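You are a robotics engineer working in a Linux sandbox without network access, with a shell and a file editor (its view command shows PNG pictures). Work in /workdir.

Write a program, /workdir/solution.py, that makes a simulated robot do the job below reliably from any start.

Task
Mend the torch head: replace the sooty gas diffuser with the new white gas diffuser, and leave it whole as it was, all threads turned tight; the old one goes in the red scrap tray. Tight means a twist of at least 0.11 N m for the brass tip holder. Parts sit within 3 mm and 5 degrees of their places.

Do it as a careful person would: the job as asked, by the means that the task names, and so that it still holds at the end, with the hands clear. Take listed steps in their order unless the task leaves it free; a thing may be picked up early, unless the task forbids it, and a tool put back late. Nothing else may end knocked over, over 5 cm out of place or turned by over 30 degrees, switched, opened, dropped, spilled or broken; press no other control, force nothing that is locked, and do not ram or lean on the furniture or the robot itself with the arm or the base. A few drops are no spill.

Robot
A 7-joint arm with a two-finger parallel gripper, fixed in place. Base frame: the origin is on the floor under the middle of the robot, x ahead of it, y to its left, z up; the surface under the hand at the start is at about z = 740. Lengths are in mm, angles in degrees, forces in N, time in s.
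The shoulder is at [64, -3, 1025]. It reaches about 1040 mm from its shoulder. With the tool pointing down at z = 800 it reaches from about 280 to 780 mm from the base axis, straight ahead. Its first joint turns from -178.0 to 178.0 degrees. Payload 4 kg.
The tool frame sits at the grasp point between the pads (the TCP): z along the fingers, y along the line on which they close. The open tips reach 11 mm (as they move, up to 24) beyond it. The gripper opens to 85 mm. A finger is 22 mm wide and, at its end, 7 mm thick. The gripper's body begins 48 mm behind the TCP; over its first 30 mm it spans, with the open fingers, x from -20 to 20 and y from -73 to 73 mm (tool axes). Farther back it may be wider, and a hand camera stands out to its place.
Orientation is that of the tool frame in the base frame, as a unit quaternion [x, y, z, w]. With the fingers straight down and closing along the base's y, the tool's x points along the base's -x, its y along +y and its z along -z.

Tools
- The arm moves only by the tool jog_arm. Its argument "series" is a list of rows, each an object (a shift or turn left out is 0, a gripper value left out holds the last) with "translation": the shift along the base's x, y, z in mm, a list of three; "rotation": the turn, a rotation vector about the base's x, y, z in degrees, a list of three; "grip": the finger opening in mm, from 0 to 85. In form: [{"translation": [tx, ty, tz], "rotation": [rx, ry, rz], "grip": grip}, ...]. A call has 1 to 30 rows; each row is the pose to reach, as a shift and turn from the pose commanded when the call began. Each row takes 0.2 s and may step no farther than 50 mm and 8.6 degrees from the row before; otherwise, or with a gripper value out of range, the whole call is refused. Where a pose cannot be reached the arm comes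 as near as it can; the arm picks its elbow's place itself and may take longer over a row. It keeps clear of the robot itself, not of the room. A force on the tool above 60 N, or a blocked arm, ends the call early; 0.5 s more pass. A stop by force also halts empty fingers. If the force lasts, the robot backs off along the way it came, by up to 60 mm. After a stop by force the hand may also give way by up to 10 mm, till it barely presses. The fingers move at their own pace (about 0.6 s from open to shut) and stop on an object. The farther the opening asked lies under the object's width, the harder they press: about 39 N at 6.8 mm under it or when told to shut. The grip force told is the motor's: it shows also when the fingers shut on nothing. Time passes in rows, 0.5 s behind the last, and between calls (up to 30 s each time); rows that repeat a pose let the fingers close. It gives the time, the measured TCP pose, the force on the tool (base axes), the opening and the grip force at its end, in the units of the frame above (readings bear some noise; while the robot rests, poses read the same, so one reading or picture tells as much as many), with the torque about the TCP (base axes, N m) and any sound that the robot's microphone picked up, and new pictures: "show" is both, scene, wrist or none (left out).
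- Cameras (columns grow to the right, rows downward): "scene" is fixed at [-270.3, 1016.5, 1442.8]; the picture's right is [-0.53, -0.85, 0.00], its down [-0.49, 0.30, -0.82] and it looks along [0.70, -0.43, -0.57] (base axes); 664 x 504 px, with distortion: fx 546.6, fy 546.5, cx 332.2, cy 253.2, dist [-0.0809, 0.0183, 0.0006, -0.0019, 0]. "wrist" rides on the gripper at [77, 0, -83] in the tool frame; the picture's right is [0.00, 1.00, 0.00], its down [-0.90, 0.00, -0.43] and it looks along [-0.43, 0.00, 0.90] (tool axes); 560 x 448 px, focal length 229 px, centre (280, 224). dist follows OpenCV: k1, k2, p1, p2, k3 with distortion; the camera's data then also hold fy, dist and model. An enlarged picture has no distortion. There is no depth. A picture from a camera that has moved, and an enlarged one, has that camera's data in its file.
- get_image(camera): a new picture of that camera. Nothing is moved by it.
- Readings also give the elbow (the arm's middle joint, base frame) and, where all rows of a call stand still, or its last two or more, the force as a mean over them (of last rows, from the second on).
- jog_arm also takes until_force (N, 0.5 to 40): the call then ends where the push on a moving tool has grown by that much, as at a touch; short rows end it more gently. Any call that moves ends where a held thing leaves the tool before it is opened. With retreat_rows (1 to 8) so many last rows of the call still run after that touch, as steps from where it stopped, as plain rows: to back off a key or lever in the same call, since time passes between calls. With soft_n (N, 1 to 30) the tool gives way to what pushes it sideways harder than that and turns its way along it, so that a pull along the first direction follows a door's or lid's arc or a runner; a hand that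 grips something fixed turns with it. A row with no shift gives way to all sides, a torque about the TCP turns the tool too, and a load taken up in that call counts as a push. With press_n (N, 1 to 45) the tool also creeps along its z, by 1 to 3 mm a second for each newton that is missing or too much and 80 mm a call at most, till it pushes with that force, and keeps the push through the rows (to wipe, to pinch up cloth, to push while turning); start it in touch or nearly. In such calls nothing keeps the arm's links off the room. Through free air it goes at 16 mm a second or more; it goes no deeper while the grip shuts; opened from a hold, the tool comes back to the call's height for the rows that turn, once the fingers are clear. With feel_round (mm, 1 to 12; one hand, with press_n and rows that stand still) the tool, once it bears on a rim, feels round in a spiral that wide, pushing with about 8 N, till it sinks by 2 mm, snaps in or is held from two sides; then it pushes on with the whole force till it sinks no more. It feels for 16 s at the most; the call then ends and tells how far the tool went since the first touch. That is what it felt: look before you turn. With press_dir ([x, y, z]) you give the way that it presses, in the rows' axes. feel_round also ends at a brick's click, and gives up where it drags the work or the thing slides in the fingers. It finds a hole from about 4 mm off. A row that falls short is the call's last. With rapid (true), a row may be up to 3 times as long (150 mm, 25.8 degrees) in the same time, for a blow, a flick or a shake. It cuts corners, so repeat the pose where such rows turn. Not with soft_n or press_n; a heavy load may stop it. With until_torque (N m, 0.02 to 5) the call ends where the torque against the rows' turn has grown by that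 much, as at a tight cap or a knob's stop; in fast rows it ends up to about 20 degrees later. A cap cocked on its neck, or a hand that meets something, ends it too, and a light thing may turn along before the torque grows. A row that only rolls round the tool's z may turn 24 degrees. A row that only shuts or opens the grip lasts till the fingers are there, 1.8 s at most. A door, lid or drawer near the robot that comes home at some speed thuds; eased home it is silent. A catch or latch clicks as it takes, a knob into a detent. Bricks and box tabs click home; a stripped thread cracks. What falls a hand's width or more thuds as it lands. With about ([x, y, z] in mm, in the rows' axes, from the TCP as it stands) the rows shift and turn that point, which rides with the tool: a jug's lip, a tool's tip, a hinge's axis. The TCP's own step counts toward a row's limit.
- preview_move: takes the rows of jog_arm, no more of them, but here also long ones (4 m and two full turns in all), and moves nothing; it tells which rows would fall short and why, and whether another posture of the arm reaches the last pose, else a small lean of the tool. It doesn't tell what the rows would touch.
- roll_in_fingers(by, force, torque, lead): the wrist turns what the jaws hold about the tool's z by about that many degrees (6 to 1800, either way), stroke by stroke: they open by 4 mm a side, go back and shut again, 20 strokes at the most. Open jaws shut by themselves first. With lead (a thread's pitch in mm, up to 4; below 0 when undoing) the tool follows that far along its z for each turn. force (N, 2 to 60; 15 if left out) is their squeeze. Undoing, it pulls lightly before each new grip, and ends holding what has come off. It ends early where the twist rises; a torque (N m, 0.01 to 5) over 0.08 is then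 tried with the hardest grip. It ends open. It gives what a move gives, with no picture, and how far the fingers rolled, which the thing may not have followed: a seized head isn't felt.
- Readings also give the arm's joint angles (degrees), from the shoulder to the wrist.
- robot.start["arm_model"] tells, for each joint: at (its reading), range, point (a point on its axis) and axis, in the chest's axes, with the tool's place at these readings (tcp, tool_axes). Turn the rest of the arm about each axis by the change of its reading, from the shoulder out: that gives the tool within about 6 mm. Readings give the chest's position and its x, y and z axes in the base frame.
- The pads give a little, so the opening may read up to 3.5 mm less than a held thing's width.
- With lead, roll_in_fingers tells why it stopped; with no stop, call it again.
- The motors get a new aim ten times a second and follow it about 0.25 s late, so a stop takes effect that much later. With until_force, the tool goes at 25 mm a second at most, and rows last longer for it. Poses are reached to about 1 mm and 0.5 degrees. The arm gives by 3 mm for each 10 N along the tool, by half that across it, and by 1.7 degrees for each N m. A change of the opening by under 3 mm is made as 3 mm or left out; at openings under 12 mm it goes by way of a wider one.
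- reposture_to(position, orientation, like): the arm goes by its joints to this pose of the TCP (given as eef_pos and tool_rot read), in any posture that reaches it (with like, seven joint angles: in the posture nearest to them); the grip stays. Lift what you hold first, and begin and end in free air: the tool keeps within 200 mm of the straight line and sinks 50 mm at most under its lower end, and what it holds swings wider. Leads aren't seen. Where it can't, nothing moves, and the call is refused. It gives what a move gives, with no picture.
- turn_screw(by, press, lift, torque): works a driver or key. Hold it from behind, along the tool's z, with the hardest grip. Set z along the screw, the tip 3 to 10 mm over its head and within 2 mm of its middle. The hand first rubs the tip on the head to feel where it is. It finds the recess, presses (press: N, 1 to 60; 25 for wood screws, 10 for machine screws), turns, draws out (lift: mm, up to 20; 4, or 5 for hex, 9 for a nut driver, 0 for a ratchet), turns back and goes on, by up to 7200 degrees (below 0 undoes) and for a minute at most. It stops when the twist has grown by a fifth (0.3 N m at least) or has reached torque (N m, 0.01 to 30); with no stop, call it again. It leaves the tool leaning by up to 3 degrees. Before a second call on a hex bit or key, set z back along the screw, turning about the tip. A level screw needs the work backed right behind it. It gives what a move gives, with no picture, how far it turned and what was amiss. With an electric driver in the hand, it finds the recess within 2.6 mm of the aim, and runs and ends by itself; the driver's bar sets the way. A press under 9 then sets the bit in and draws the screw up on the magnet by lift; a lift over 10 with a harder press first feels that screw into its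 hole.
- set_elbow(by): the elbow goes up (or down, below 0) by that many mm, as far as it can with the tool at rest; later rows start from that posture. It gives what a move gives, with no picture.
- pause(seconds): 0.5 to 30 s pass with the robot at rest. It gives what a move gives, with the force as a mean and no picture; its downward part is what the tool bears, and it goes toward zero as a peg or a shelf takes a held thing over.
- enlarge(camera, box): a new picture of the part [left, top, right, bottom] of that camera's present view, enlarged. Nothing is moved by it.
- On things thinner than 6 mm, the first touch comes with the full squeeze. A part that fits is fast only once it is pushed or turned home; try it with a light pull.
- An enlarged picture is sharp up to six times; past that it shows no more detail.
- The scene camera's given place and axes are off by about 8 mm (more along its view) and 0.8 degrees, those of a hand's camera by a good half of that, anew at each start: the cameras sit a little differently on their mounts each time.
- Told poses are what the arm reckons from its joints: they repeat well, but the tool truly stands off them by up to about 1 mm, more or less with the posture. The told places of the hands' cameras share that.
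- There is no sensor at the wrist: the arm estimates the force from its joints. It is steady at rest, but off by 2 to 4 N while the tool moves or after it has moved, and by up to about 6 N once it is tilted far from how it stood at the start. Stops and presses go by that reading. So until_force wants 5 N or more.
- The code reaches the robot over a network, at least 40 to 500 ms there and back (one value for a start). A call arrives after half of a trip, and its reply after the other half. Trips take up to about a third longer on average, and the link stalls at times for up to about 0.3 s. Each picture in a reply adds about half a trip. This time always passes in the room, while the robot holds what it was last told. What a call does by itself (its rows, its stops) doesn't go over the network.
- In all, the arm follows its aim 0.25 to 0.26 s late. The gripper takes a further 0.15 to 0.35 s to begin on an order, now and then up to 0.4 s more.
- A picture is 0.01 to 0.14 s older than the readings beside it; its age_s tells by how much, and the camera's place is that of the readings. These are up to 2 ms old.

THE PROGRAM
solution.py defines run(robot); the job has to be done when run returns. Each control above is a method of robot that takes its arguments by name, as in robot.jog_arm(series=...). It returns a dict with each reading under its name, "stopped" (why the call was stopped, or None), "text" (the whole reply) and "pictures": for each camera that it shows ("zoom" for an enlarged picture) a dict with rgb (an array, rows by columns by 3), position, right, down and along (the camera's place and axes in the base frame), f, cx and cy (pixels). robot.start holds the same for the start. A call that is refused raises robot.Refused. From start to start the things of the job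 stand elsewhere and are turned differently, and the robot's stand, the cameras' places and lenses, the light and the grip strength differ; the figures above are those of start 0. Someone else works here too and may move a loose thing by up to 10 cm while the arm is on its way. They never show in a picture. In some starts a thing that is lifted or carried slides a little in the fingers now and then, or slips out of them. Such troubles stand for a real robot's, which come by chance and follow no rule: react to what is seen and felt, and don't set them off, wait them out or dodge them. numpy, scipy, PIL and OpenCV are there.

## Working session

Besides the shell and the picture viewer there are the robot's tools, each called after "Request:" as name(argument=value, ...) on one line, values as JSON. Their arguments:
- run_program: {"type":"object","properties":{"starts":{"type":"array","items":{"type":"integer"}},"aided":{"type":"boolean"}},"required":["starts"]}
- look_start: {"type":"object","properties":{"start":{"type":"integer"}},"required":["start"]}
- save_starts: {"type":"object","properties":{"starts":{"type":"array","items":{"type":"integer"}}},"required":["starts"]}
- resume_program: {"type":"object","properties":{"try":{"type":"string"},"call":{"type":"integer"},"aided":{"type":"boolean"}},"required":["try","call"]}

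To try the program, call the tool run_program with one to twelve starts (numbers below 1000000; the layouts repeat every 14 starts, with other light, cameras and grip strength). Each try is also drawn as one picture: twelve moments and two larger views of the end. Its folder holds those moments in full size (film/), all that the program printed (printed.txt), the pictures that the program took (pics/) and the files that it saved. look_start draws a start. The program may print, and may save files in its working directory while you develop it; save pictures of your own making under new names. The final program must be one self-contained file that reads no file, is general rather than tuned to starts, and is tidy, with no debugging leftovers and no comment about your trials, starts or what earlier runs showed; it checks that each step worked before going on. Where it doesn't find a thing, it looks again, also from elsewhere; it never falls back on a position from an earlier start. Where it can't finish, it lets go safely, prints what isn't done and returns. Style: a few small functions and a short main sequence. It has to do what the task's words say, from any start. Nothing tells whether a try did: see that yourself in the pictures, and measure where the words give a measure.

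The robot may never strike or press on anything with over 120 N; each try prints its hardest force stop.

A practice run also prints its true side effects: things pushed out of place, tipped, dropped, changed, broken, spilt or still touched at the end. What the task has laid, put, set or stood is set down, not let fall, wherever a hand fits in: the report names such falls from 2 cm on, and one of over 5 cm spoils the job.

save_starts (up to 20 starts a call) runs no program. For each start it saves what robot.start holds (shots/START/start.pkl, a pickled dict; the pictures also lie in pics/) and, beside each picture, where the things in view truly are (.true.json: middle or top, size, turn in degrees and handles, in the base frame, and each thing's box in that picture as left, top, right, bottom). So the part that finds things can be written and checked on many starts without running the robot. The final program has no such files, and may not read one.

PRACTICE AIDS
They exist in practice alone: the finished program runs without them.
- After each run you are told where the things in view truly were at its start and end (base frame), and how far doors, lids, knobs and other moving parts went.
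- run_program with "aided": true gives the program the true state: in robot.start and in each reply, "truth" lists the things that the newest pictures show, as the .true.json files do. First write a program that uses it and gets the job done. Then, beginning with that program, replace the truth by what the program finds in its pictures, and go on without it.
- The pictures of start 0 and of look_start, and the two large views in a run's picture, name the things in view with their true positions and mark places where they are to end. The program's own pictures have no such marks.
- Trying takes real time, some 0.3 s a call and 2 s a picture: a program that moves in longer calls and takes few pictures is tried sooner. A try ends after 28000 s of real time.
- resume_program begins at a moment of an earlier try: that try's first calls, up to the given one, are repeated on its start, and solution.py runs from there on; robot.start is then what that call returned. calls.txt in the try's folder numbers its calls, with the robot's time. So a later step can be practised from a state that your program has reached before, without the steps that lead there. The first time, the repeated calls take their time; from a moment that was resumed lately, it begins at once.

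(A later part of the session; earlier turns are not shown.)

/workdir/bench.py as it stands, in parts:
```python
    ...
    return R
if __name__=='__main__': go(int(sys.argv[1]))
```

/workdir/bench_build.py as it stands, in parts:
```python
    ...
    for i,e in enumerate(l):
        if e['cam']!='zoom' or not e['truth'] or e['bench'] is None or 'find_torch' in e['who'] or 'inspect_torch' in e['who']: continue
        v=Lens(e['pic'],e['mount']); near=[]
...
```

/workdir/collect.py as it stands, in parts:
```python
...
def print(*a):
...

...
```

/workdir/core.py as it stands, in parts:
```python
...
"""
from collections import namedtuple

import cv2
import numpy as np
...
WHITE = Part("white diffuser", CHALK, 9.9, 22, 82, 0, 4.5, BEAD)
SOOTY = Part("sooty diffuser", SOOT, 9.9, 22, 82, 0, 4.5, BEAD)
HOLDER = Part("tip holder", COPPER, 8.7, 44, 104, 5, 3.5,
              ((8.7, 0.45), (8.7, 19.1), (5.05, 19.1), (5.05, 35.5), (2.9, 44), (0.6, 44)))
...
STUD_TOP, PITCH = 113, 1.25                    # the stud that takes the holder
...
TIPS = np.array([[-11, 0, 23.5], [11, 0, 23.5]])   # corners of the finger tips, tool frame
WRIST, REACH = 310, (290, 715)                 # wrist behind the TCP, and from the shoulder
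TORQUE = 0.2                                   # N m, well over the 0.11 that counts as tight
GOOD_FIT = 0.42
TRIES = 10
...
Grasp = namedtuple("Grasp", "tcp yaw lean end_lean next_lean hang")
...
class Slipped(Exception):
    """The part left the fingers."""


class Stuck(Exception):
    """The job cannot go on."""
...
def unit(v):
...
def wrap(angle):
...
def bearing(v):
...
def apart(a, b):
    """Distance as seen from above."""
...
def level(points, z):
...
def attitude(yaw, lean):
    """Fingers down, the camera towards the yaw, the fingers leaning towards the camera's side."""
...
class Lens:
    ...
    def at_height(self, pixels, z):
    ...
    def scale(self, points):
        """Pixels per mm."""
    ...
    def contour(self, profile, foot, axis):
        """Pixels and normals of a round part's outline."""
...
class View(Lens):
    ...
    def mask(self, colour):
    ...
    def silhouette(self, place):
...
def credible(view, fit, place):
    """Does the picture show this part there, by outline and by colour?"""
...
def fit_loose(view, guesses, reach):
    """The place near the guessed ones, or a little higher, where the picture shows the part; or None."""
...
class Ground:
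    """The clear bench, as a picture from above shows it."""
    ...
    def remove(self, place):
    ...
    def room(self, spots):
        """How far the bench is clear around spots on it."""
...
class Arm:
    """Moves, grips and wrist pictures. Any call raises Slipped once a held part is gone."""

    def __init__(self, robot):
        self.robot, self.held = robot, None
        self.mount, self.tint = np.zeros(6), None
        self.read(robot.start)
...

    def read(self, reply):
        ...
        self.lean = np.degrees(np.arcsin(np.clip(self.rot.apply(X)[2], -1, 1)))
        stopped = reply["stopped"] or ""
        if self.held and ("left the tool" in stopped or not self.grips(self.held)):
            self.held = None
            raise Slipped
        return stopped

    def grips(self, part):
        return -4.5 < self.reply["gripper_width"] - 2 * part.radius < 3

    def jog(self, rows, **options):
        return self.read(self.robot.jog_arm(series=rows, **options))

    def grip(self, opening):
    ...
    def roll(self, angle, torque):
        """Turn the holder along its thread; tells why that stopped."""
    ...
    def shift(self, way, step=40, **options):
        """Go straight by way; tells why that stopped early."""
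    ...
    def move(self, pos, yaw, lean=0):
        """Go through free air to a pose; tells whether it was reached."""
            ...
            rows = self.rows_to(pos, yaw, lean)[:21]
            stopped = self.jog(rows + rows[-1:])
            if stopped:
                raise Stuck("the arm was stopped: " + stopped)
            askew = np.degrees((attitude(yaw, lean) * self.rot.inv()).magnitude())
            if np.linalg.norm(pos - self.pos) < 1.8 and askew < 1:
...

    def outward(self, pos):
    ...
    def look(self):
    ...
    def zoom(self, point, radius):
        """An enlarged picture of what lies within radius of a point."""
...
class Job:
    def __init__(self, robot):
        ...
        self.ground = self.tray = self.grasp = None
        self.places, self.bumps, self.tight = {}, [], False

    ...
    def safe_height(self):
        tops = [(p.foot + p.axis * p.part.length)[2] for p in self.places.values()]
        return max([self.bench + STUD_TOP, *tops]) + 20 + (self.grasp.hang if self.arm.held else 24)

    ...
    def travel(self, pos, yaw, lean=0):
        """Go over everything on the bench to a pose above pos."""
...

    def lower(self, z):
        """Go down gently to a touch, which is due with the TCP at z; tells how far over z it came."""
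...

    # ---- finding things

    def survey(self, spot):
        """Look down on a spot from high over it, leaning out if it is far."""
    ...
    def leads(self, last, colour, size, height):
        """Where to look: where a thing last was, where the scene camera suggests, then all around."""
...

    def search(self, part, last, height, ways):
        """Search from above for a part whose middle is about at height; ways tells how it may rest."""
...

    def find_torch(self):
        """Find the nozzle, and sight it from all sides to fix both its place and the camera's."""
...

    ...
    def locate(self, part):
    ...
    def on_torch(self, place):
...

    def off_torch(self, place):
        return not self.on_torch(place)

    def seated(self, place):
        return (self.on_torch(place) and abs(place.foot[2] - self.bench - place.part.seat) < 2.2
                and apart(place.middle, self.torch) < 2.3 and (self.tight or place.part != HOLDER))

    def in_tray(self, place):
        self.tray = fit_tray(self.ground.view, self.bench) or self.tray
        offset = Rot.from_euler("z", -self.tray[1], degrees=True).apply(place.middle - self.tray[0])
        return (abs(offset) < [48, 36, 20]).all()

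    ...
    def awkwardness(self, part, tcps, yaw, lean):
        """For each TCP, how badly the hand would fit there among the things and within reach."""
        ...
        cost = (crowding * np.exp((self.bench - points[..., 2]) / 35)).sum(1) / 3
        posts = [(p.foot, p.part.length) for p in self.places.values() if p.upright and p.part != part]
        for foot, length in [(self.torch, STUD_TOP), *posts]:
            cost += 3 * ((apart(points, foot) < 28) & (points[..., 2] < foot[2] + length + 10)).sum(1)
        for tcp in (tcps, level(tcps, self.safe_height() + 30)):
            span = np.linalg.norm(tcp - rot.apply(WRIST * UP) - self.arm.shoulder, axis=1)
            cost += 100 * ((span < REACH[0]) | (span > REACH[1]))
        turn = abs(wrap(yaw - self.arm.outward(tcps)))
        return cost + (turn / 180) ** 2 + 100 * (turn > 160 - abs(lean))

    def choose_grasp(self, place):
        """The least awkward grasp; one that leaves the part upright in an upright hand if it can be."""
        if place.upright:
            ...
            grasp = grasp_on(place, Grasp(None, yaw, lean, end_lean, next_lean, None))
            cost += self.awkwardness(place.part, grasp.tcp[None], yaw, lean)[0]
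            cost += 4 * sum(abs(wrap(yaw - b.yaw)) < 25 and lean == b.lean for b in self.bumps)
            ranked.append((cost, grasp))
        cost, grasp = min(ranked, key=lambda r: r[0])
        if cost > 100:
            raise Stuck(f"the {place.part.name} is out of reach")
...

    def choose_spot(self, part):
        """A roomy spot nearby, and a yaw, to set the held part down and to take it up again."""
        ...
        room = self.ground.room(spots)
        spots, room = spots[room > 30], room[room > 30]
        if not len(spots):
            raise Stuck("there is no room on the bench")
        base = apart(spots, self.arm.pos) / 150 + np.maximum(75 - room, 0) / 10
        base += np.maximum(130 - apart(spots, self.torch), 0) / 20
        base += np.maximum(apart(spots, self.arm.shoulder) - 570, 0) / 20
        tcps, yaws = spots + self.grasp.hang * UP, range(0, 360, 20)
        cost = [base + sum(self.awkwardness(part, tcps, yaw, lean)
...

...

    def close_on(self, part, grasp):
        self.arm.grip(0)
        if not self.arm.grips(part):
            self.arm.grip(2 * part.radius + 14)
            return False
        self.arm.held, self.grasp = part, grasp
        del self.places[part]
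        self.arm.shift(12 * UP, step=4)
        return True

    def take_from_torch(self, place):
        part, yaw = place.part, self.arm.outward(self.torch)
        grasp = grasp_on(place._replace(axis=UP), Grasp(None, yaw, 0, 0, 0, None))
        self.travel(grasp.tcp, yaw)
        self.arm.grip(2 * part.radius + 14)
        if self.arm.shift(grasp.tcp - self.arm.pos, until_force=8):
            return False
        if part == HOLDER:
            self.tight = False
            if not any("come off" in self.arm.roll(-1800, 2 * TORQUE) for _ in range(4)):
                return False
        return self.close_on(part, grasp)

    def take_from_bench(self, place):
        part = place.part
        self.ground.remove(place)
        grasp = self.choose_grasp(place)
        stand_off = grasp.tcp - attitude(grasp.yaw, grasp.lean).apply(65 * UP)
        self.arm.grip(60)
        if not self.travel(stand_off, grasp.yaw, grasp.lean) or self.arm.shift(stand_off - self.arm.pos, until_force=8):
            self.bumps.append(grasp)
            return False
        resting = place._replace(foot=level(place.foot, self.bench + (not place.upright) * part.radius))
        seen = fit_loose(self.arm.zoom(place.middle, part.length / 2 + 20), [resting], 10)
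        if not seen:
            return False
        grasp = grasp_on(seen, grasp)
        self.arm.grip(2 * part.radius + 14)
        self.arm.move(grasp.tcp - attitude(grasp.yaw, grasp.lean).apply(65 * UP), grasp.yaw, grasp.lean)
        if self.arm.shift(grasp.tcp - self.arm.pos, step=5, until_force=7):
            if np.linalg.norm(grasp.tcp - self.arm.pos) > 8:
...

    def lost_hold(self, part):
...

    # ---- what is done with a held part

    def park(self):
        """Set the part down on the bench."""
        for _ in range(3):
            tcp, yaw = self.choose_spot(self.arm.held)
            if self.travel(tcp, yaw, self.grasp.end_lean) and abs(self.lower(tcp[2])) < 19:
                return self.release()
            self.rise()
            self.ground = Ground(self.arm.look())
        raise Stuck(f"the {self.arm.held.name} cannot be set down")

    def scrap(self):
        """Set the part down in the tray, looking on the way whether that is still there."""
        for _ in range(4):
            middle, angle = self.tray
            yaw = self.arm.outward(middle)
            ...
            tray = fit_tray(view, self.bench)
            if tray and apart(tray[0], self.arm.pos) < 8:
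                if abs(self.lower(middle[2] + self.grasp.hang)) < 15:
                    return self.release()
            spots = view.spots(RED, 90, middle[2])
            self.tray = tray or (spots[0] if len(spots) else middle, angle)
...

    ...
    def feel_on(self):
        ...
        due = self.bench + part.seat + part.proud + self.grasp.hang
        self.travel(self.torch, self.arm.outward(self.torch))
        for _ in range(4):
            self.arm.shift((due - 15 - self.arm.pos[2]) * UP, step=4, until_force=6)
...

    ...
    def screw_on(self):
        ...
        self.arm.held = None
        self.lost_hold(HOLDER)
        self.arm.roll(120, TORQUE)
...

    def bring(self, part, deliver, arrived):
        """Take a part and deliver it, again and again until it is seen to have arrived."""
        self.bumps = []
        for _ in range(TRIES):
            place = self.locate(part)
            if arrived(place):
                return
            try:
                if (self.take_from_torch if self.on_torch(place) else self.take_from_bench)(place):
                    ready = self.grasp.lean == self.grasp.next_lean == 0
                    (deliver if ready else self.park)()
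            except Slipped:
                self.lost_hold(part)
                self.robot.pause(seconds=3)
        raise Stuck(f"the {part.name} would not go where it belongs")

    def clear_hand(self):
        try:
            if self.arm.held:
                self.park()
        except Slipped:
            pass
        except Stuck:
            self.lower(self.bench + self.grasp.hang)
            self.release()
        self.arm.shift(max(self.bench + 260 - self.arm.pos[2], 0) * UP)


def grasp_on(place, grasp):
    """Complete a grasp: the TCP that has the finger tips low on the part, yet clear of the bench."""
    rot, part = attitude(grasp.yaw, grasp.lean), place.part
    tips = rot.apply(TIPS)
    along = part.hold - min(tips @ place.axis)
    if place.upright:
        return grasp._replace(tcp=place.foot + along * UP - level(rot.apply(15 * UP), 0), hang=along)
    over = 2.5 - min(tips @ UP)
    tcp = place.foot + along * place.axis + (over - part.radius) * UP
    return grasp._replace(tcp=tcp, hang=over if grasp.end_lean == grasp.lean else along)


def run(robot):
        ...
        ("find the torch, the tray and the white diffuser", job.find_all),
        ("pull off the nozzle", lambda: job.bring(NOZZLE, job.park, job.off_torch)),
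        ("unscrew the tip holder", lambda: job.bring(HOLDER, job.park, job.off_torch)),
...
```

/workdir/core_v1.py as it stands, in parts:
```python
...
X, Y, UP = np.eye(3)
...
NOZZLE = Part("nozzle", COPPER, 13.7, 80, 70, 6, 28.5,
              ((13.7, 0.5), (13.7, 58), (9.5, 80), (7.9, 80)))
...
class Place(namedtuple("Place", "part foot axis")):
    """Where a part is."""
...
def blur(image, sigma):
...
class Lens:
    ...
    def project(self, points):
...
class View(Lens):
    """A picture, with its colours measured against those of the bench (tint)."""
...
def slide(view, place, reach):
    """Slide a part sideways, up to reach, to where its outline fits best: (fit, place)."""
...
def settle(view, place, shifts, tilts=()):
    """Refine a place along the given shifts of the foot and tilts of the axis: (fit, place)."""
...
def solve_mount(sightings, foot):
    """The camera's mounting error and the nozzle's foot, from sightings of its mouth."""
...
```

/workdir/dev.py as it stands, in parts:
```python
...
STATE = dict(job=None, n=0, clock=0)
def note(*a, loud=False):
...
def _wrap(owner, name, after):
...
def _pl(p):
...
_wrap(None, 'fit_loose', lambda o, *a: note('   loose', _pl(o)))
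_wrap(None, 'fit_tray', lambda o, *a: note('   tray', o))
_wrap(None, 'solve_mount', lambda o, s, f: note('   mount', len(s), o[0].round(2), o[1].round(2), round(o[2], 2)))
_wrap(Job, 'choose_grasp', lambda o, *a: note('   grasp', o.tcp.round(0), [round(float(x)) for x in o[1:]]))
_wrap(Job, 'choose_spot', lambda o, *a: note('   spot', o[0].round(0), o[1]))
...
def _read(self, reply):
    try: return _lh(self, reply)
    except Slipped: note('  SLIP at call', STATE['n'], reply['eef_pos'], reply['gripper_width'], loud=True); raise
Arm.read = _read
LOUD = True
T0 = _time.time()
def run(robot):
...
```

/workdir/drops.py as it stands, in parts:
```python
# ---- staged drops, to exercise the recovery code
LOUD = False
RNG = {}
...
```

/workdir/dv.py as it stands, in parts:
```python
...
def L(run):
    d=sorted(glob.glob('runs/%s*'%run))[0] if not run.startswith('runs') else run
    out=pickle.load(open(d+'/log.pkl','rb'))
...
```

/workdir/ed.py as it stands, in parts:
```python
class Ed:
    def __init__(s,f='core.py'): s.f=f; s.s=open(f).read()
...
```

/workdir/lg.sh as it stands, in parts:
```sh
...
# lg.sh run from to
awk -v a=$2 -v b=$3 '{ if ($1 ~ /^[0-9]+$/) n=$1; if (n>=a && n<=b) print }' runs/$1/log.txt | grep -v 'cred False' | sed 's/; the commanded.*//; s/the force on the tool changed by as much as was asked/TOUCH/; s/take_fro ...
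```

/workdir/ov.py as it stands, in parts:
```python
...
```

View /workdir/v/a.png

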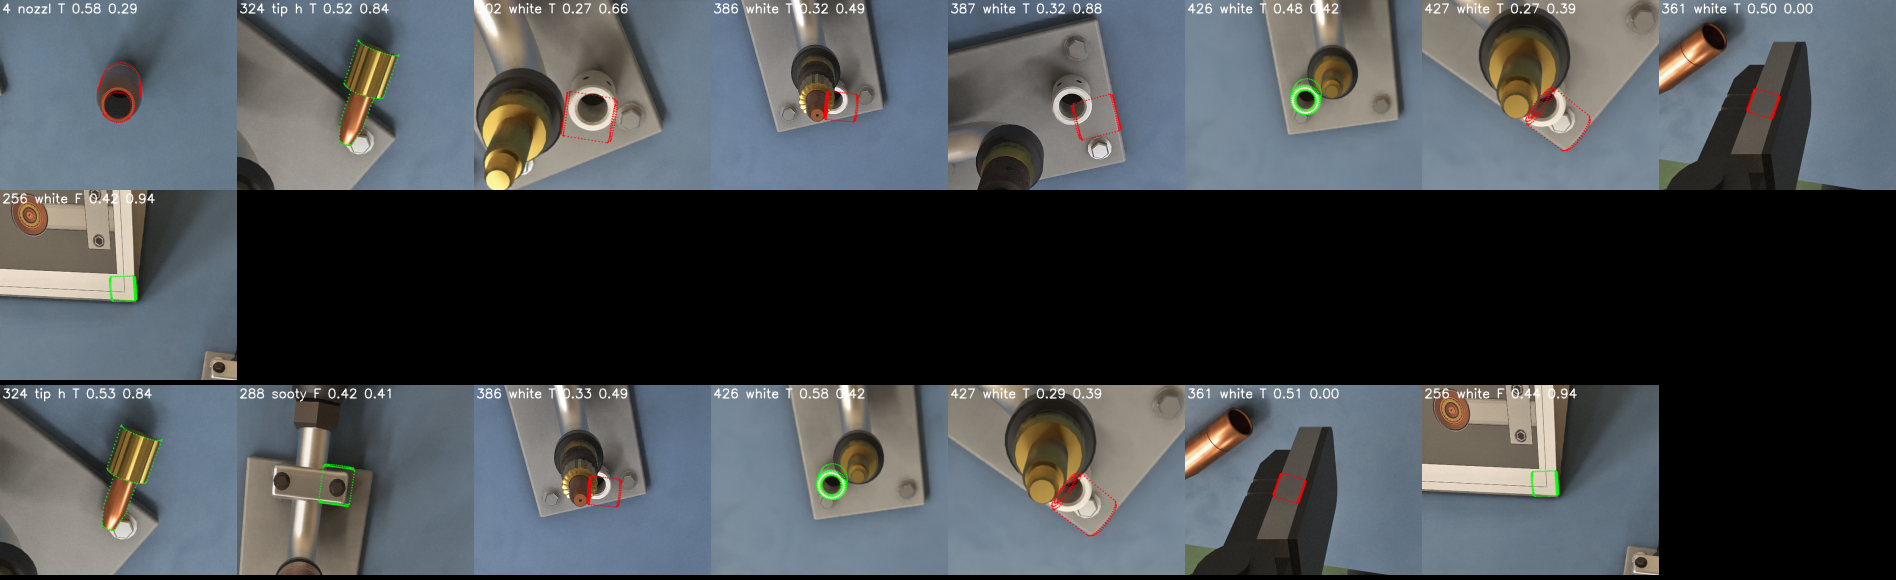

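```bash
cd /workdir && python3 - <<'E'
from ed import Ed
e=Ed()
e.rep('''        """How well the picture's edges bear out an outline, from 0 to 1."""
        sigma = round(max(sigma, 0.8), 1)
        if sigma not in self.tensors:
            smooth = blur(np.sqrt(self.rgb + 4.0), sigma)
''','''        """How well the picture's edges bear out an outline, from 0 to 1; hue counts more than shading."""
        sigma = round(max(sigma, 0.8), 1)
        if sigma not in self.tensors:
            smooth = blur(np.dstack([np.sqrt(2 * self.rgb.mean(2) + 8), self.tones[..., :2] * [12, 8]]), sigma)
''')
e.rep("((8.7, 0.45), (8.7, 19.1),","((5.4, 0.45), (8.7, 0.45), (8.7, 19.1),")
e.rep("((13.7, 0.5), (13.7, 58),","((12.2, 0.5), (13.7, 0.5), (13.7, 58),")
e.rep("GOOD_FIT = 0.42","GOOD_FIT = 0.45")
e.save()
E
python3 bench.py 1; cat > reg.py <<'E'
import glob,importlib,sys
from ov import *
import core_v1
out={}
for d in sorted(glob.glob('runs/02[12]*'))[::2]:
    l=L(d); c0=[np.array(t['centre']) for t in l[0]['truth'] if t['name']=='copper gas nozzle'][0]; row=[]
    for C in (core_v1,core):
        es=[e for e in l if e['who'][-3]=='find_torch' and e['cam']=='zoom']
        S=[]; mount=np.zeros(6); foot0=c0-40*UP+[3,-2,4]; foot=foot0; fits=[]
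        for e in es:
            view=C.View(e['pic'],mount,e['tint']); mouth=foot+80*UP
            rim=C.Place(C.NOZZLE._replace(profile=C.MOUTH,length=160),foot,UP)
            rim,depth=C.slide(view,rim,14)[1],(mouth-view.eye)/20
            fit,rim=max((C.settle(view,rim._replace(foot=rim.foot+k*depth),[X,Y,depth]) for k in (-1,0,1)),key=lambda s:s[0]); fits.append(fit)
            S.append((view.picture,view.project(rim.middle),np.linalg.norm(rim.middle-view.eye))); mount,foot,err=C.solve_mount(S,foot0)
        print(d,C.__name__,(foot+40*UP-c0).round(2),mount.round(2),'%.2f'%err,np.round(fits,2))
E
python3 reg.py
```

```text
nozzle          up    n  11 missed  1 wrong  0 err 1.04 fit min 0.53 p10 0.58 med 0.64 col min 0.28  dt 1.0
nozzle          lying n  23 missed  0 wrong  0 err 0.93 fit min 0.51 p10 0.55 med 0.66 col min 0.77  dt 1.0
      false: n 29 accepted 0 top [(0.41, 0.82), (0.37, 0.13), (0.27, 0.12), (0.26, 0.88), (0.24, 0.91), (0.15, 0.67)]
tip holder      up    n   4 missed  0 wrong  0 err 0.91 fit min 0.65 p10 0.66 med 0.70 col min 0.64  dt 0.7
tip holder      lying n  38 missed  1 wrong  0 err 0.72 fit min 0.46 p10 0.57 med 0.61 col min 0.73  dt 0.8
      false: n 29 accepted 0 top [(0.41, 0.12), (0.4, 0.39), (0.37, 0.94), (0.37, 0.56), (0.35, 0.13), (0.25, 0.13), (0.2, 0.91)]
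sooty diffuser  up    n  20 missed  0 wrong  0 err 0.96 fit min 0.49 p10 0.52 med 0.61 col min 0.40  dt 0.6
sooty diffuser  lying n  14 missed  0 wrong  0 err 1.01 fit min 0.49 p10 0.51 med 0.54 col min 0.31  dt 0.6
      false: n 29 accepted 1 top [(0.48, 0.62), (0.45, 0.3), (0.41, 0.43), (0.41, 0.17), (0.4, 0.17), (0.39, 0.71), (0.36, 0.3)]
white diffuser  up    n  32 missed  2 wrong  1 err 0.85 fit min 0.53 p10 0.60 med 0.67 col min 0.31  dt 0.6
white diffuser  lying n  18 missed  1 wrong  0 err 0.63 fit min 0.50 p10 0.52 med 0.58 col min 0.44  dt 0.6
      false: n 29 accepted 0 top [(0.44, 0.94), (0.41, 0.51), (0.35, 0.56), (0.34, 0.55)]
runs/021_start11 core_v1 [0.42 0.62 1.  ] [ 0.82 -2.29 -4.95  0.33  0.09  0.11] 0.38 [0.8  0.82 0.65 0.9  0.73 0.89 0.69 0.74]
runs/021_start11 core [0.42 0.63 1.03] [ 0.82 -2.32 -4.96  0.31  0.09  0.12] 0.37 [0.83 0.84 0.81 0.89 0.8  0.88 0.81 0.81]
runs/021_start2 core_v1 [ 0.22 -0.38  0.4 ] [  1.67   3.17 -10.55  -0.08   0.45   0.19] 0.53 [0.82 0.8  0.67 0.9  0.73 0.88 0.72 0.75]
runs/021_start2 core [ 0.2  -0.37  0.42] [  1.63   3.12 -10.5   -0.1    0.46   0.19] 0.51 [0.84 0.83 0.82 0.9  0.81 0.88 0.83 0.81]
runs/022_start14 core_v1 [ 0.96 -0.64  0.94] [ 0.14  1.96 -2.57  0.41  0.14  0.11] 0.43 [0.77 0.85 0.7  0.89 0.73 0.88 0.72 0.72]
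runs/022_start14 core [ 0.96 -0.64  0.96] [ 0.15  1.97 -2.53  0.41  0.14  0.12] 0.44 [0.8  0.86 0.82 0.89 0.81 0.88 0.82 0.81]
runs/022_start16 core_v1 [ 0.51 -0.71  0.7 ] [1.42 0.68 3.33 0.02 0.09 0.13] 0.31 [0.8  0.77 0.67 0.88 0.71 0.86 0.7  0.72]
runs/022_start16 core [ 0.51 -0.71  0.78] [1.38 0.67 3.28 0.01 0.1  0.14] 0.27 [0.83 0.81 0.8  0.87 0.79 0.86 0.81 0.79]
runs/022_start18 core_v1 [ 1.36 -1.3   1.1 ] [ 0.85  0.46  2.03 -0.14 -0.18 -0.08] 0.34 [0.78 0.81 0.65 0.89 0.72 0.88 0.67 0.72]
runs/022_start18 core [ 1.36 -1.31  1.13] [ 0.81  0.4   2.   -0.16 -0.16 -0.08] 0.33 [0.81 0.83 0.8  0.88 0.79 0.88 0.8  0.8 ]
runs/022_start20 core_v1 [ 0.58 -0.03  0.85] [ 3.54  1.37  7.21 -0.09  0.22  0.59] 0.50 [0.51 0.83 0.72 0.9  0.73 0.89 0.71 0.74]
runs/022_start20 core [0.65 0.11 0.74] [ 2.78  0.34  7.   -0.47  0.49  0.66] 0.36 [0.79 0.85 0.82 0.89 0.81 0.89 0.82 0.83]
runs/022_start22 core_v1 [0.06 1.07 0.92] [-2.6  -6.47 -8.18 -0.64  0.17 -0.02] 0.33 [0.82 0.81 0.66 0.9  0.73 0.89 0.69 0.75]
runs/022_start22 core [0.06 1.09 0.99] [-2.61 -6.49 -8.2  -0.66  0.17 -0.  ] 0.34 [0.84 0.84 0.81 0.9  0.8  0.89 0.82 0.81]
runs/022_start24 core_v1 [-0.34  0.58  0.3 ] [ 3.01 -1.63  3.78 -0.48  0.09 -0.01] 0.63 [0.78 0.79 0.67 0.88 0.72 0.87 0.69 0.72]
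runs/022_start24 core [-0.34  0.59  0.31] [ 2.94 -1.63  3.79 -0.48  0.12 -0.  ] 0.61 [0.81 0.82 0.8  0.87 0.79 0.87 0.81 0.79]
```

```bash
cd /workdir && python3 - <<'E'
from ed import Ed
e=Ed()
# --- fits
e.between('def fit_loose(','def resting_places','''def fit_loose(view, guesses, reach, needed=GOOD_FIT):
    """The place near the guessed ones, or a little higher, where the picture shows the part; or None."""
    found = []
    for _, place in sorted((slide(view, g, reach) for g in guesses), key=lambda s: -s[0])[:3]:
        nearer = 4 * unit(view.eye - place.middle)
        tilts = [] if place.upright else np.array([np.cross(UP, place.axis), 2 * UP]) * 2 / place.part.length
        fit, seen = settle(view, place, [X, Y, nearer], tilts)
        rise = seen.middle[2] - place.middle[2]
        if fit > needed and rise > -12 and view.coloured(seen):
            middle = seen.middle - (rise < 3) * rise * nearer / nearer[2]
            axis = UP if place.upright else unit(level(seen.axis, 0))
            found.append((fit, Place(place.part, middle - axis * place.part.length / 2, axis)))
    return max(found, key=lambda f: f[0])[1] if found else None


''')
e.between('def credible(','def fit_loose(','')
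e.rep('''                cv2.fillConvexPoly(mask, cv2.convexHull(pixels.round().astype(np.int32)), 1)
        return mask
''','''                cv2.fillConvexPoly(mask, cv2.convexHull(pixels.round().astype(np.int32)), 1)
        return mask

    def coloured(self, place):
        """Does a fair share of a part's silhouette have its colour?"""
        inside = self.silhouette(place)
        return (inside & self.mask(place.part.colour)).sum() > 0.15 * inside.sum()
''')
e.rep("            if credible(view, fit, place):","            if fit > GOOD_FIT and view.coloured(place):")
e.save()
E
cat > reg2.py <<'E'
import glob,sys
from ov import *
import multiprocessing as mp
cv2.setNumThreads(1)
def one(d):
    out=[]
    try: l=L(d)
    except Exception: return out
    c0=[np.array(t['centre']) for t in l[0]['truth'] if t['name']=='copper gas nozzle']
    if not c0 or c0[0][2]<830: return out
    seen=set()
    for i,e in enumerate(l):
        if e['cam']!='zoom' or 'inspect_torch' not in e['who'] or not e['truth']: continue
        torch=level(c0[0],e['bench']); view=V(e)
        on={p.name:np.array(t['centre']) for p in (NOZZLE,HOLDER,SOOTY,WHITE) for t in [truth_place(e,p)] if t and apart(np.array(t['centre']),torch)<6 and t['centre'][2]>800}
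        aim=view.at_height(np.array([280,224.]),850); z=view.eye[2]-e['bench']
        part=NOZZLE if z>265 and view.scale(torch+110*UP)<5 else None
        cands=[(abs(view.eye[2]-83-max(e['bench']+p.seat+p.length/2+75,0)),p) for p in (NOZZLE,HOLDER,SOOTY,WHITE)]
        m=min(c[0] for c in cands)
        for dz,part in cands:
            if dz>m+8: continue
            key=(part.name,tuple(on))
            if key in seen and part.name in on: continue
            seen.add(key)
            seat=Place(part,torch+part.seat*UP,UP)
            heights=[seat.foot+h*UP for h in np.arange(-2,40)]
            foot=max(heights,key=lambda f:view.edges(*view.contour(part.profile,f,UP),0.7*view.scale(f)))
            fit,place=settle(view,seat._replace(foot=foot),[UP],[X/part.length,Y/part.length])
            s=view.silhouette(place)>0
            out.append((part.name,part.name in on,tuple(n[:5] for n in on),round(fit,2),round(view.mask(part.colour)[s].mean(),2),round(place.middle[2]-(on[part.name][2] if part.name in on else seat.middle[2]),1),d[5:],i))
    return out
if __name__=='__main__':
    with mp.Pool(2) as P: R=sum(P.map(one,sorted(sum((glob.glob('runs/%s*'%a) for a in sys.argv[1:]),[]))),[])
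    for n in ('nozzle','tip holder','sooty diffuser','white diffuser'):
        T=[r for r in R if r[0]==n and r[1]]; F=[r for r in R if r[0]==n and not r[1]]
        print(n,len(T),len(F)); 
        for r in sorted(T,key=lambda r:r[3])[:4]+sorted(T,key=lambda r:-abs(r[5]))[:3]: print('   T',*r[2:])
        for r in sorted([r for r in F if r[4]>0.1],key=lambda r:-r[3])[:8]: print('   F',*r[2:])
E
python3 reg2.py 019 020 021 022
```

```text
nozzle 13 10
   T ('nozzl', 'tip h') 0.57 0.72 0.4 022_start18 19
   T ('nozzl', 'tip h') 0.59 0.7 0.2 022_start19 19
   T ('nozzl', 'tip h') 0.65 0.69 0.2 020_start5 19
   T ('nozzl', 'tip h') 0.65 0.66 0.5 022_start15 31
   T ('nozzl', 'tip h') 0.7 0.7 1.2 022_start21 21
   T ('nozzl', 'tip h') 0.73 0.72 -1.1 022_start16 19
   T ('nozzl', 'tip h', 'white') 0.68 0.69 -0.9 019_start3 76
   F ('sooty',) 0.14 0.16 -4.7 021_start2 26
   F ('sooty',) 0.14 0.15 -4.2 021_start7 41
   F ('white',) 0.14 0.16 -4.2 021_start7 57
   F ('sooty',) 0.14 0.16 -3.8 022_start17 30
   F ('tip h', 'sooty') 0.13 0.37 -3.1 022_start22 25
   F ('tip h', 'sooty') 0.13 0.44 9.3 022_start25 24
   F ('sooty',) 0.12 0.15 -3.3 021_start11 43
   F ('white',) 0.12 0.14 -4.5 021_start2 36
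tip holder 40 8
   T ('nozzl', 'tip h', 'white') 0.23 0.84 16.9 019_start3 76
   T ('nozzl', 'tip h', 'white') 0.24 0.54 28.0 021_start13 74
   T ('nozzl', 'tip h', 'white') 0.24 0.57 26.6 021_start7 108
   T ('nozzl', 'tip h') 0.26 0.65 30.3 019_start3 16
   T ('nozzl', 'tip h') 0.26 0.54 37.9 022_start23 24
   T ('nozzl', 'tip h') 0.28 0.63 30.9 020_start5 19
   T ('nozzl', 'tip h') 0.26 0.65 30.3 019_start3 16
   F ('white',) 0.12 0.25 -0.0 021_start11 61
   F ('white',) 0.11 0.24 0.6 021_start11 72
   F ('sooty',) 0.1 0.25 3.1 021_start11 25
   F ('sooty',) 0.1 0.25 1.9 021_start11 26
   F ('white',) 0.1 0.24 3.5 021_start11 60
   F ('white',) 0.1 0.23 4.1 021_start11 71
   F ('white',) 0.1 0.25 0.4 021_start11 77
   F ('white',) 0.09 0.24 2.9 021_start11 76
sooty diffuser 15 7
   T ('sooty',) 0.48 0.59 0.3 022_start18 29
   T ('sooty',) 0.54 0.55 -1.3 022_start16 26
   T ('sooty',) 0.54 0.69 1.1 022_start19 29
   T ('sooty',) 0.55 0.63 0.0 021_start11 43
   T ('sooty',) 0.59 0.52 1.4 019_start3 31
   T ('sooty',) 0.54 0.55 -1.3 022_start16 26
   T ('sooty',) 0.58 0.6 1.1 020_start5 36
   F ('nozzl', 'tip h') 0.25 0.22 40.5 022_start15 67
   F ('nozzl', 'tip h') 0.15 0.35 39.2 022_start15 66
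white diffuser 5 17
   T ('white',) 0.59 0.31 0.9 021_start11 51
   T ('white',) 0.59 0.4 -0.1 021_start7 57
   T ('white',) 0.62 0.29 -0.7 021_start2 36
   T ('white',) 0.64 0.52 2.0 019_start3 49
   T ('white',) 0.64 0.52 2.0 019_start3 49
   T ('white',) 0.67 0.46 1.1 021_start13 42
   T ('white',) 0.59 0.31 0.9 021_start11 51
```

```bash
cd /workdir && python3 - <<'E'
from ed import Ed
e=Ed()
e.rep("GOOD_FIT = 0.45","GOOD_FIT, FAIR_FIT = 0.45, 0.36                # to find a part, and to confirm it on the torch")
e.rep("            if fit > GOOD_FIT and view.coloured(place):","            if fit > FAIR_FIT and view.coloured(place):")
e.rep('"""The part left the fingers."""','"""The part left the fingers, or slid down to its narrow end."""')
e.rep('''    """Moves, grips and wrist pictures. Any call raises Slipped once a held part is gone."""

    def __init__(self, robot):
        self.robot, self.held = robot, None
''','''    """Moves, grips and wrist pictures. Any call raises Slipped if the hold on a part changes."""

    def __init__(self, robot):
        self.robot, self.held, self.width = robot, None, 0
''')
e.between("        stopped = reply[\"stopped\"] or \"\"\n","    def jog(",'''        stopped = reply["stopped"] or ""
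        before, self.width = self.width, reply["gripper_width"]
        if self.held and ("left the tool" in stopped or self.width < max(before - 2.5, 3)):
            self.held = self.held if self.width > 3 else None
            raise Slipped
        return stopped

''')
e.rep('''            stopped = self.jog(rows + rows[-1:])
            if stopped:
                raise Stuck("the arm was stopped: " + stopped)
''','''            if self.jog(rows + rows[-1:]):
                return False
''')
e.rep("self.places, self.bumps, self.tight = {}, [], False","self.places, self.misses = {}, []\n        self.tight = self.fell = False")
e.rep("+ 20 + (self.grasp.hang if self.arm.held else 24)","+ 25 + (self.grasp.hang if self.arm.held else 20)")
e.between("    def lower(self, z):","    # ---- finding things",'''    def lower(self, floor):
        """Lower the held part gently to a touch; tells how much sooner than at the floor that came."""
        due = floor + self.grasp.hang
        if self.arm.pos[2] < due + 22 or not self.arm.shift((due + 20 - self.arm.pos[2]) * UP, until_force=8):
            self.arm.shift((floor + 5 - self.arm.pos[2]) * UP, step=3, until_force=6)
        return self.arm.pos[2] - due

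''')
e.between("    def search(self, part, last","    def find_torch",'''    def behind_head(self, view, point):
        """Would the torch head hide that point, or pass for a part there?"""
        line = view.at_height(view.project(point), self.bench + np.array([[65], [90], [115]]))
        return self.torch is not None and apart(line, self.torch).min() < 12

    def search(self, part, last, height, ways):
        """Search from above for a part whose middle is about at height; ways tells how it may rest."""
        for lead in self.leads(last, part.colour, part.length, height):
            spots = self.survey(lead).spots(part.colour, part.length, self.bench + height, lead)
            for spot in spots[apart(spots, lead) < 220][:4]:
                view = self.arm.zoom(spot, part.length / 2 + 25)
                doubt = 0.025 * sum(apart(miss.tcp, spot) < 50 for miss in self.misses)
                place = fit_loose(view, ways(view, spot), 8 + part.length / 6, GOOD_FIT + doubt)
                if place and not self.behind_head(view, place.middle):
                    return place
        raise Stuck(f"the {part.name} is nowhere to be seen")

''')
e.rep("abs(place.foot[2] - self.bench - place.part.seat) < 2.2","abs(place.foot[2] - self.bench - place.part.seat) < 2.6")
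e.rep('''    def in_tray(self, place):
''','''    def in_tray(self, place):
        """Is the part in the tray? One that fell in is set down anew, if it can be taken."""
''')
e.rep("return (abs(offset) < [48, 36, 20]).all()","return (abs(offset) < [48, 36, 20]).all() and not (self.fell and len(self.misses) < 3)")
e.between("        posts = [(p.foot","    def choose_grasp",'''        posts = [(p.foot, p.part.length) for p in self.places.values() if p.upright and p.part != part]
        for foot, length in [(self.torch, STUD_TOP), *posts]:
            cost += (np.maximum(32 - apart(points, foot), 0) * (points[..., 2] < foot[2] + length + 10)).sum(1) / 4
        wrists = [tcp - rot.apply(back * UP) for tcp in (tcps, level(tcps, self.safe_height() + 30))
                  for back in (WRIST, WRIST + STAND_OFF)]
        spans = np.linalg.norm(wrists - self.arm.shoulder, axis=-1)
        turn = abs(wrap(yaw - self.arm.outward(tcps)))
        cost += (turn / 180) ** 2 + np.maximum(REACH[0] + 60 - spans.min(0), 0) / 30
        return cost + 1000 * ((spans.min(0) < REACH[0]) | (spans.max(0) > REACH[1]) | (turn > 160 - abs(lean)))

''')
e.rep("WRIST, REACH = 310, (290, 715)  ","WRIST, REACH = 310, (270, 720)  ")
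e.rep("TORQUE = 0.2 ","STAND_OFF = 65                                 # from the close look to the grasp\nTORQUE = 0.2 ")
e.rep('''            cost += self.awkwardness(place.part, grasp.tcp[None], yaw, lean)[0]
            cost += 4 * sum(abs(wrap(yaw - b.yaw)) < 25 and lean == b.lean for b in self.bumps)
''','''            cost = cost if place.part != SOOTY else abs(lean) / 20
            cost += self.awkwardness(place.part, grasp.tcp[None], yaw, lean)[0]
            cost += 6 * sum(abs(wrap(yaw - miss.yaw)) < 25 and lean == miss.lean
                            for miss in self.misses if apart(miss.tcp, grasp.tcp) < 20)
''')
e.rep("        if cost > 100:","        if cost > 1000:")
e.rep('''        base += np.maximum(130 - apart(spots, self.torch), 0) / 20
''','''        base += np.maximum(130 - apart(spots, self.torch), 0) / 20
        base += np.maximum(30 - self.ground.room((spots + level(self.arm.pos, self.bench)) / 2), 0) / 15
''')
e.between("    def close_on(","    # ---- what is done with a held part",'''    def close_on(self, part, grasp):
        """Shut the fingers and, if they have the part, draw it back the way they came."""
        self.arm.grip(0)
        if not -4.5 < self.arm.width - 2 * part.radius < 3:
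            self.arm.grip(2 * part.radius + 14)
            self.arm.shift(self.arm.rot.apply(-20 * UP))
            return False
        self.arm.held, self.grasp, self.misses = part, grasp, []
        del self.places[part]
        self.arm.shift(self.arm.rot.apply(-16 * UP), step=4)
        return True

    def take_from_torch(self, place):
        part, yaw = place.part, self.arm.outward(self.torch)
        grasp = grasp_on(place._replace(axis=UP), Grasp(None, yaw, 0, 0, 0, None))
        self.arm.grip(2 * part.radius + 14)
        if not self.travel(grasp.tcp, yaw) or self.arm.shift(grasp.tcp - self.arm.pos, until_force=8):
            return False
        if part == HOLDER:
            self.tight = False
            if not any("come off" in self.arm.roll(-1800, 2 * TORQUE) for _ in range(4)):
                return False
        return self.close_on(part, grasp)

    def take_from_bench(self, place):
        """Go to a stand-off, look at the part from there, and take it where it is seen to be."""
        part = place.part
        self.ground.remove(place)
        grasp = self.choose_grasp(place)
        self.misses.append(grasp)
        back = attitude(grasp.yaw, grasp.lean).apply(-STAND_OFF * UP)
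        self.arm.grip(60)
        if (not self.travel(grasp.tcp + back, grasp.yaw, grasp.lean)
                or self.arm.shift(grasp.tcp + back - self.arm.pos, until_force=8)):
            return False
        resting = place._replace(foot=level(place.foot, self.bench + (not place.upright) * part.radius))
        seen = fit_loose(self.arm.zoom(place.middle, part.length / 2 + 20), [place, resting], 10)
        if not seen:
            return False
        grasp = grasp_on(seen, grasp)
        self.arm.grip(2 * part.radius + 14)
        self.arm.move(grasp.tcp + back, grasp.yaw, grasp.lean)
        self.arm.shift(grasp.tcp - self.arm.pos, step=5, until_force=7)
        return np.linalg.norm(grasp.tcp - self.arm.pos) < 8 and self.close_on(part, grasp)

    def release(self):
        part, self.arm.held, self.fell = self.arm.held, None, False
        self.note_here(part)
        self.arm.grip(2 * part.radius + 14)
        self.rise()

    def note_here(self, part):
        self.places[part] = Place(part, level(self.arm.pos, self.bench), UP)

''')
e.between("    def park(self):","    def scrap(",'''    def park(self):
        """Set the part down on the bench; an early touch is either a thing in the way or a slide."""
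        for _ in range(4):
            tcp, yaw = self.choose_spot(self.arm.held)
            if self.travel(tcp, yaw, self.grasp.end_lean):
                early = self.lower(self.bench)
                if early < 15:
                    return self.release()
                self.grasp = self.grasp._replace(hang=self.grasp.hang + early)
            self.rise()
            self.ground = Ground(self.arm.look())
        raise Stuck(f"the {self.arm.held.name} cannot be set down")

''')
e.rep('''            if tray and apart(tray[0], self.arm.pos) < 8:
                if abs(self.lower(middle[2] + self.grasp.hang)) < 15:
                    return self.release()
''','''            if tray and apart(tray[0], self.arm.pos) < 8 and self.lower(middle[2]) < 18:
                return self.release()
''')
e.rep('''        self.travel(self.torch, self.arm.outward(self.torch))
        for _ in range(4):''','''        if not self.travel(self.torch, self.arm.outward(self.torch)):
            return False
        for _ in range(4):''')
e.rep("        self.lost_hold(HOLDER)","        self.note_here(HOLDER)")
e.between("    def bring(self","def grasp_on",'''    def bring(self, part, deliver, arrived):
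        """Take a part and deliver it, again and again until it is seen to have arrived."""
        self.misses = []
        for _ in range(TRIES):
            try:
                if self.arm.held:
                    self.park()
                place = self.locate(part)
                if arrived(place):
                    return
                if (self.take_from_torch if self.on_torch(place) else self.take_from_bench)(place):
                    ready = part == SOOTY or self.grasp.lean == self.grasp.next_lean == 0
                    (deliver if ready else self.park)()
            except Slipped:
                self.after_slip(part)
        raise Stuck(f"the {part.name} would not go where it belongs")

    def after_slip(self, part):
        """A part still held hangs lower now; one that fell has to come to rest."""
        if self.arm.held:
            self.grasp = self.grasp._replace(hang=part.length + 20)
        else:
            self.fell = True
            self.note_here(part)
            self.robot.pause(seconds=3)

    def clear_hand(self):
        """Set down whatever is held, and raise the hand."""
        while self.arm.held:
            try:
                try:
                    self.park()
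                except Stuck:
                    self.lower(self.bench)
                    self.release()
            except Slipped:
                self.after_slip(self.part)
        self.arm.shift(max(self.bench + 260 - self.arm.pos[2], 0) * UP)


''')
e.save()
E
grep -n "grips\|bumps\|lost_hold\|credible" core.py dev.py drops.py
```

```text
core.py:344:    """Moves, grips and wrist pictures. Any call raises Slipped if the hold on a part changes."""
dev.py:51:_wrap(None, 'credible', lambda o, v, fit, p: note('     cred', o, 'fit %.2f col %.2f' % (fit, v.mask(p.part.colour)[v.silhouette(p) > 0].mean() if v.silhouette(p).any() else 0), _pl(p)))
```

```bash
cd /workdir && python3 - <<'E'
from ed import Ed
e=Ed()
e.between("    def clear_hand(self):","def grasp_on",'''    def clear_hand(self):
        """Set down whatever is held, and raise the hand."""
        while self.arm.held:
            with suppress(Slipped):
                self.park()
        self.arm.shift(max(self.bench + 260 - self.arm.pos[2], 0) * UP)


''')
e.rep("from collections import namedtuple\n","from collections import namedtuple\nfrom contextlib import suppress\n")
e.rep('''        raise Stuck(f"the {self.arm.held.name} cannot be set down")
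''','''        self.lower(self.bench)
        self.release()
''')
e.rep('''        spots, room = spots[room > 30], room[room > 30]
        if not len(spots):
            raise Stuck("there is no room on the bench")
''','''        roomy = room >= min(30, room.max())
        spots, room = spots[roomy], room[roomy]
''')
e.rep('''            self.arm.grip(2 * part.radius + 14)
            self.arm.shift(self.arm.rot.apply(-20 * UP))
            return False
''','''            self.arm.grip(2 * part.radius + 14)
            return False
''')
e.rep('''        return np.linalg.norm(grasp.tcp - self.arm.pos) < 8 and self.close_on(part, grasp)
''','''        if np.linalg.norm(grasp.tcp - self.arm.pos) < 8 and self.close_on(part, grasp):
            return True
        self.arm.shift(grasp.tcp + back - self.arm.pos, step=10)
        return False
''')
e.rep('''    def off_torch(self, place):
        return not self.on_torch(place)
''','''    def aside(self, place):
        return apart(place.middle, self.torch) > 60
''')
e.s=e.s.replace("job.off_torch","job.aside")
e.save()
d=Ed('dev.py')
d.between("_wrap(None, 'credible'","_wrap(None, 'fit_tray'","""FITS = []
_wrap(None, 'settle', lambda o, *a: FITS.append(round(o[0], 2)))
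def _fits():
    s = str([float(f) for f in FITS[-3:]]); FITS.clear(); return s
_wrap(None, 'fit_loose', lambda o, *a: note('     fit', _fits(), _pl(o)))
_wrap(Job, 'inspect_torch', lambda o, *a: note('     insp', _fits(), _pl(o)))
""")
d.rep("LOUD = True","LOUD = False")
d.rep("T0 = _time.time()","""_wrap(Job, 'take_from_bench', lambda o, j, p: o or note('  MISS bench', STATE['n'], p.part.name, loud=True))
_wrap(Job, 'take_from_torch', lambda o, j, p: o or note('  MISS torch', STATE['n'], p.part.name, loud=True))
_wrap(Job, 'seated', lambda o, j, p: j.on_torch(p) and note('  seated', o, p.part.name[:5], '%.1f %.1f' % (p.foot[2] - j.bench - p.part.seat, apart(p.middle, j.torch)), loud=not o))
_wrap(Job, 'choose_grasp', lambda o, j, p: (not p.upright or o.lean) and print('  %d' % STATE['n'], p.part.name[:5], (p.middle - j.torch).round().astype(int), 'top %.0f' % wrap(bearing(p.axis) - j.arm.outward(p.foot)) if not p.upright else 'up', [round(float(x)) for x in (wrap(o.yaw - j.arm.outward(o.tcp)), *o[2:5])]))
T0 = _time.time()""")
d.rep("reply['gripper_width'], loud=True)","reply['gripper_width'], [f.name for f in traceback.extract_stack() if f.name in ('park', 'feel_on', 'scrap', 'close_on', 'rise', 'lower', 'move')], loud=True)")
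d.save()
p=Ed('drops.py'); i=p.s.index("_wrap(Job, 'choose_grasp'"); p.s=p.s[:i]; p.save()
E
sed -i "s/grep -v 'cred False' | //; s/get_image\\\\|loose/get_image/" lg.sh; cat lg.sh; cat core.py dev.py > solution.py; python3 -c "import solution"; python3 -m pyflakes core.py
```

```text
#!/bin/bash
# lg.sh run from to
awk -v a=$2 -v b=$3 '{ if ($1 ~ /^[0-9]+$/) n=$1; if (n>=a && n<=b) print }' runs/$1/log.txt | sed 's/; the commanded.*//; s/the force on the tool changed by as much as was asked/TOUCH/; s/take_from_bench/tfb/; s/take_from_torch/tft/' | grep -v 'get_image' | cut -c1-${4:-230}
python3.13: No module named pyflakes
```

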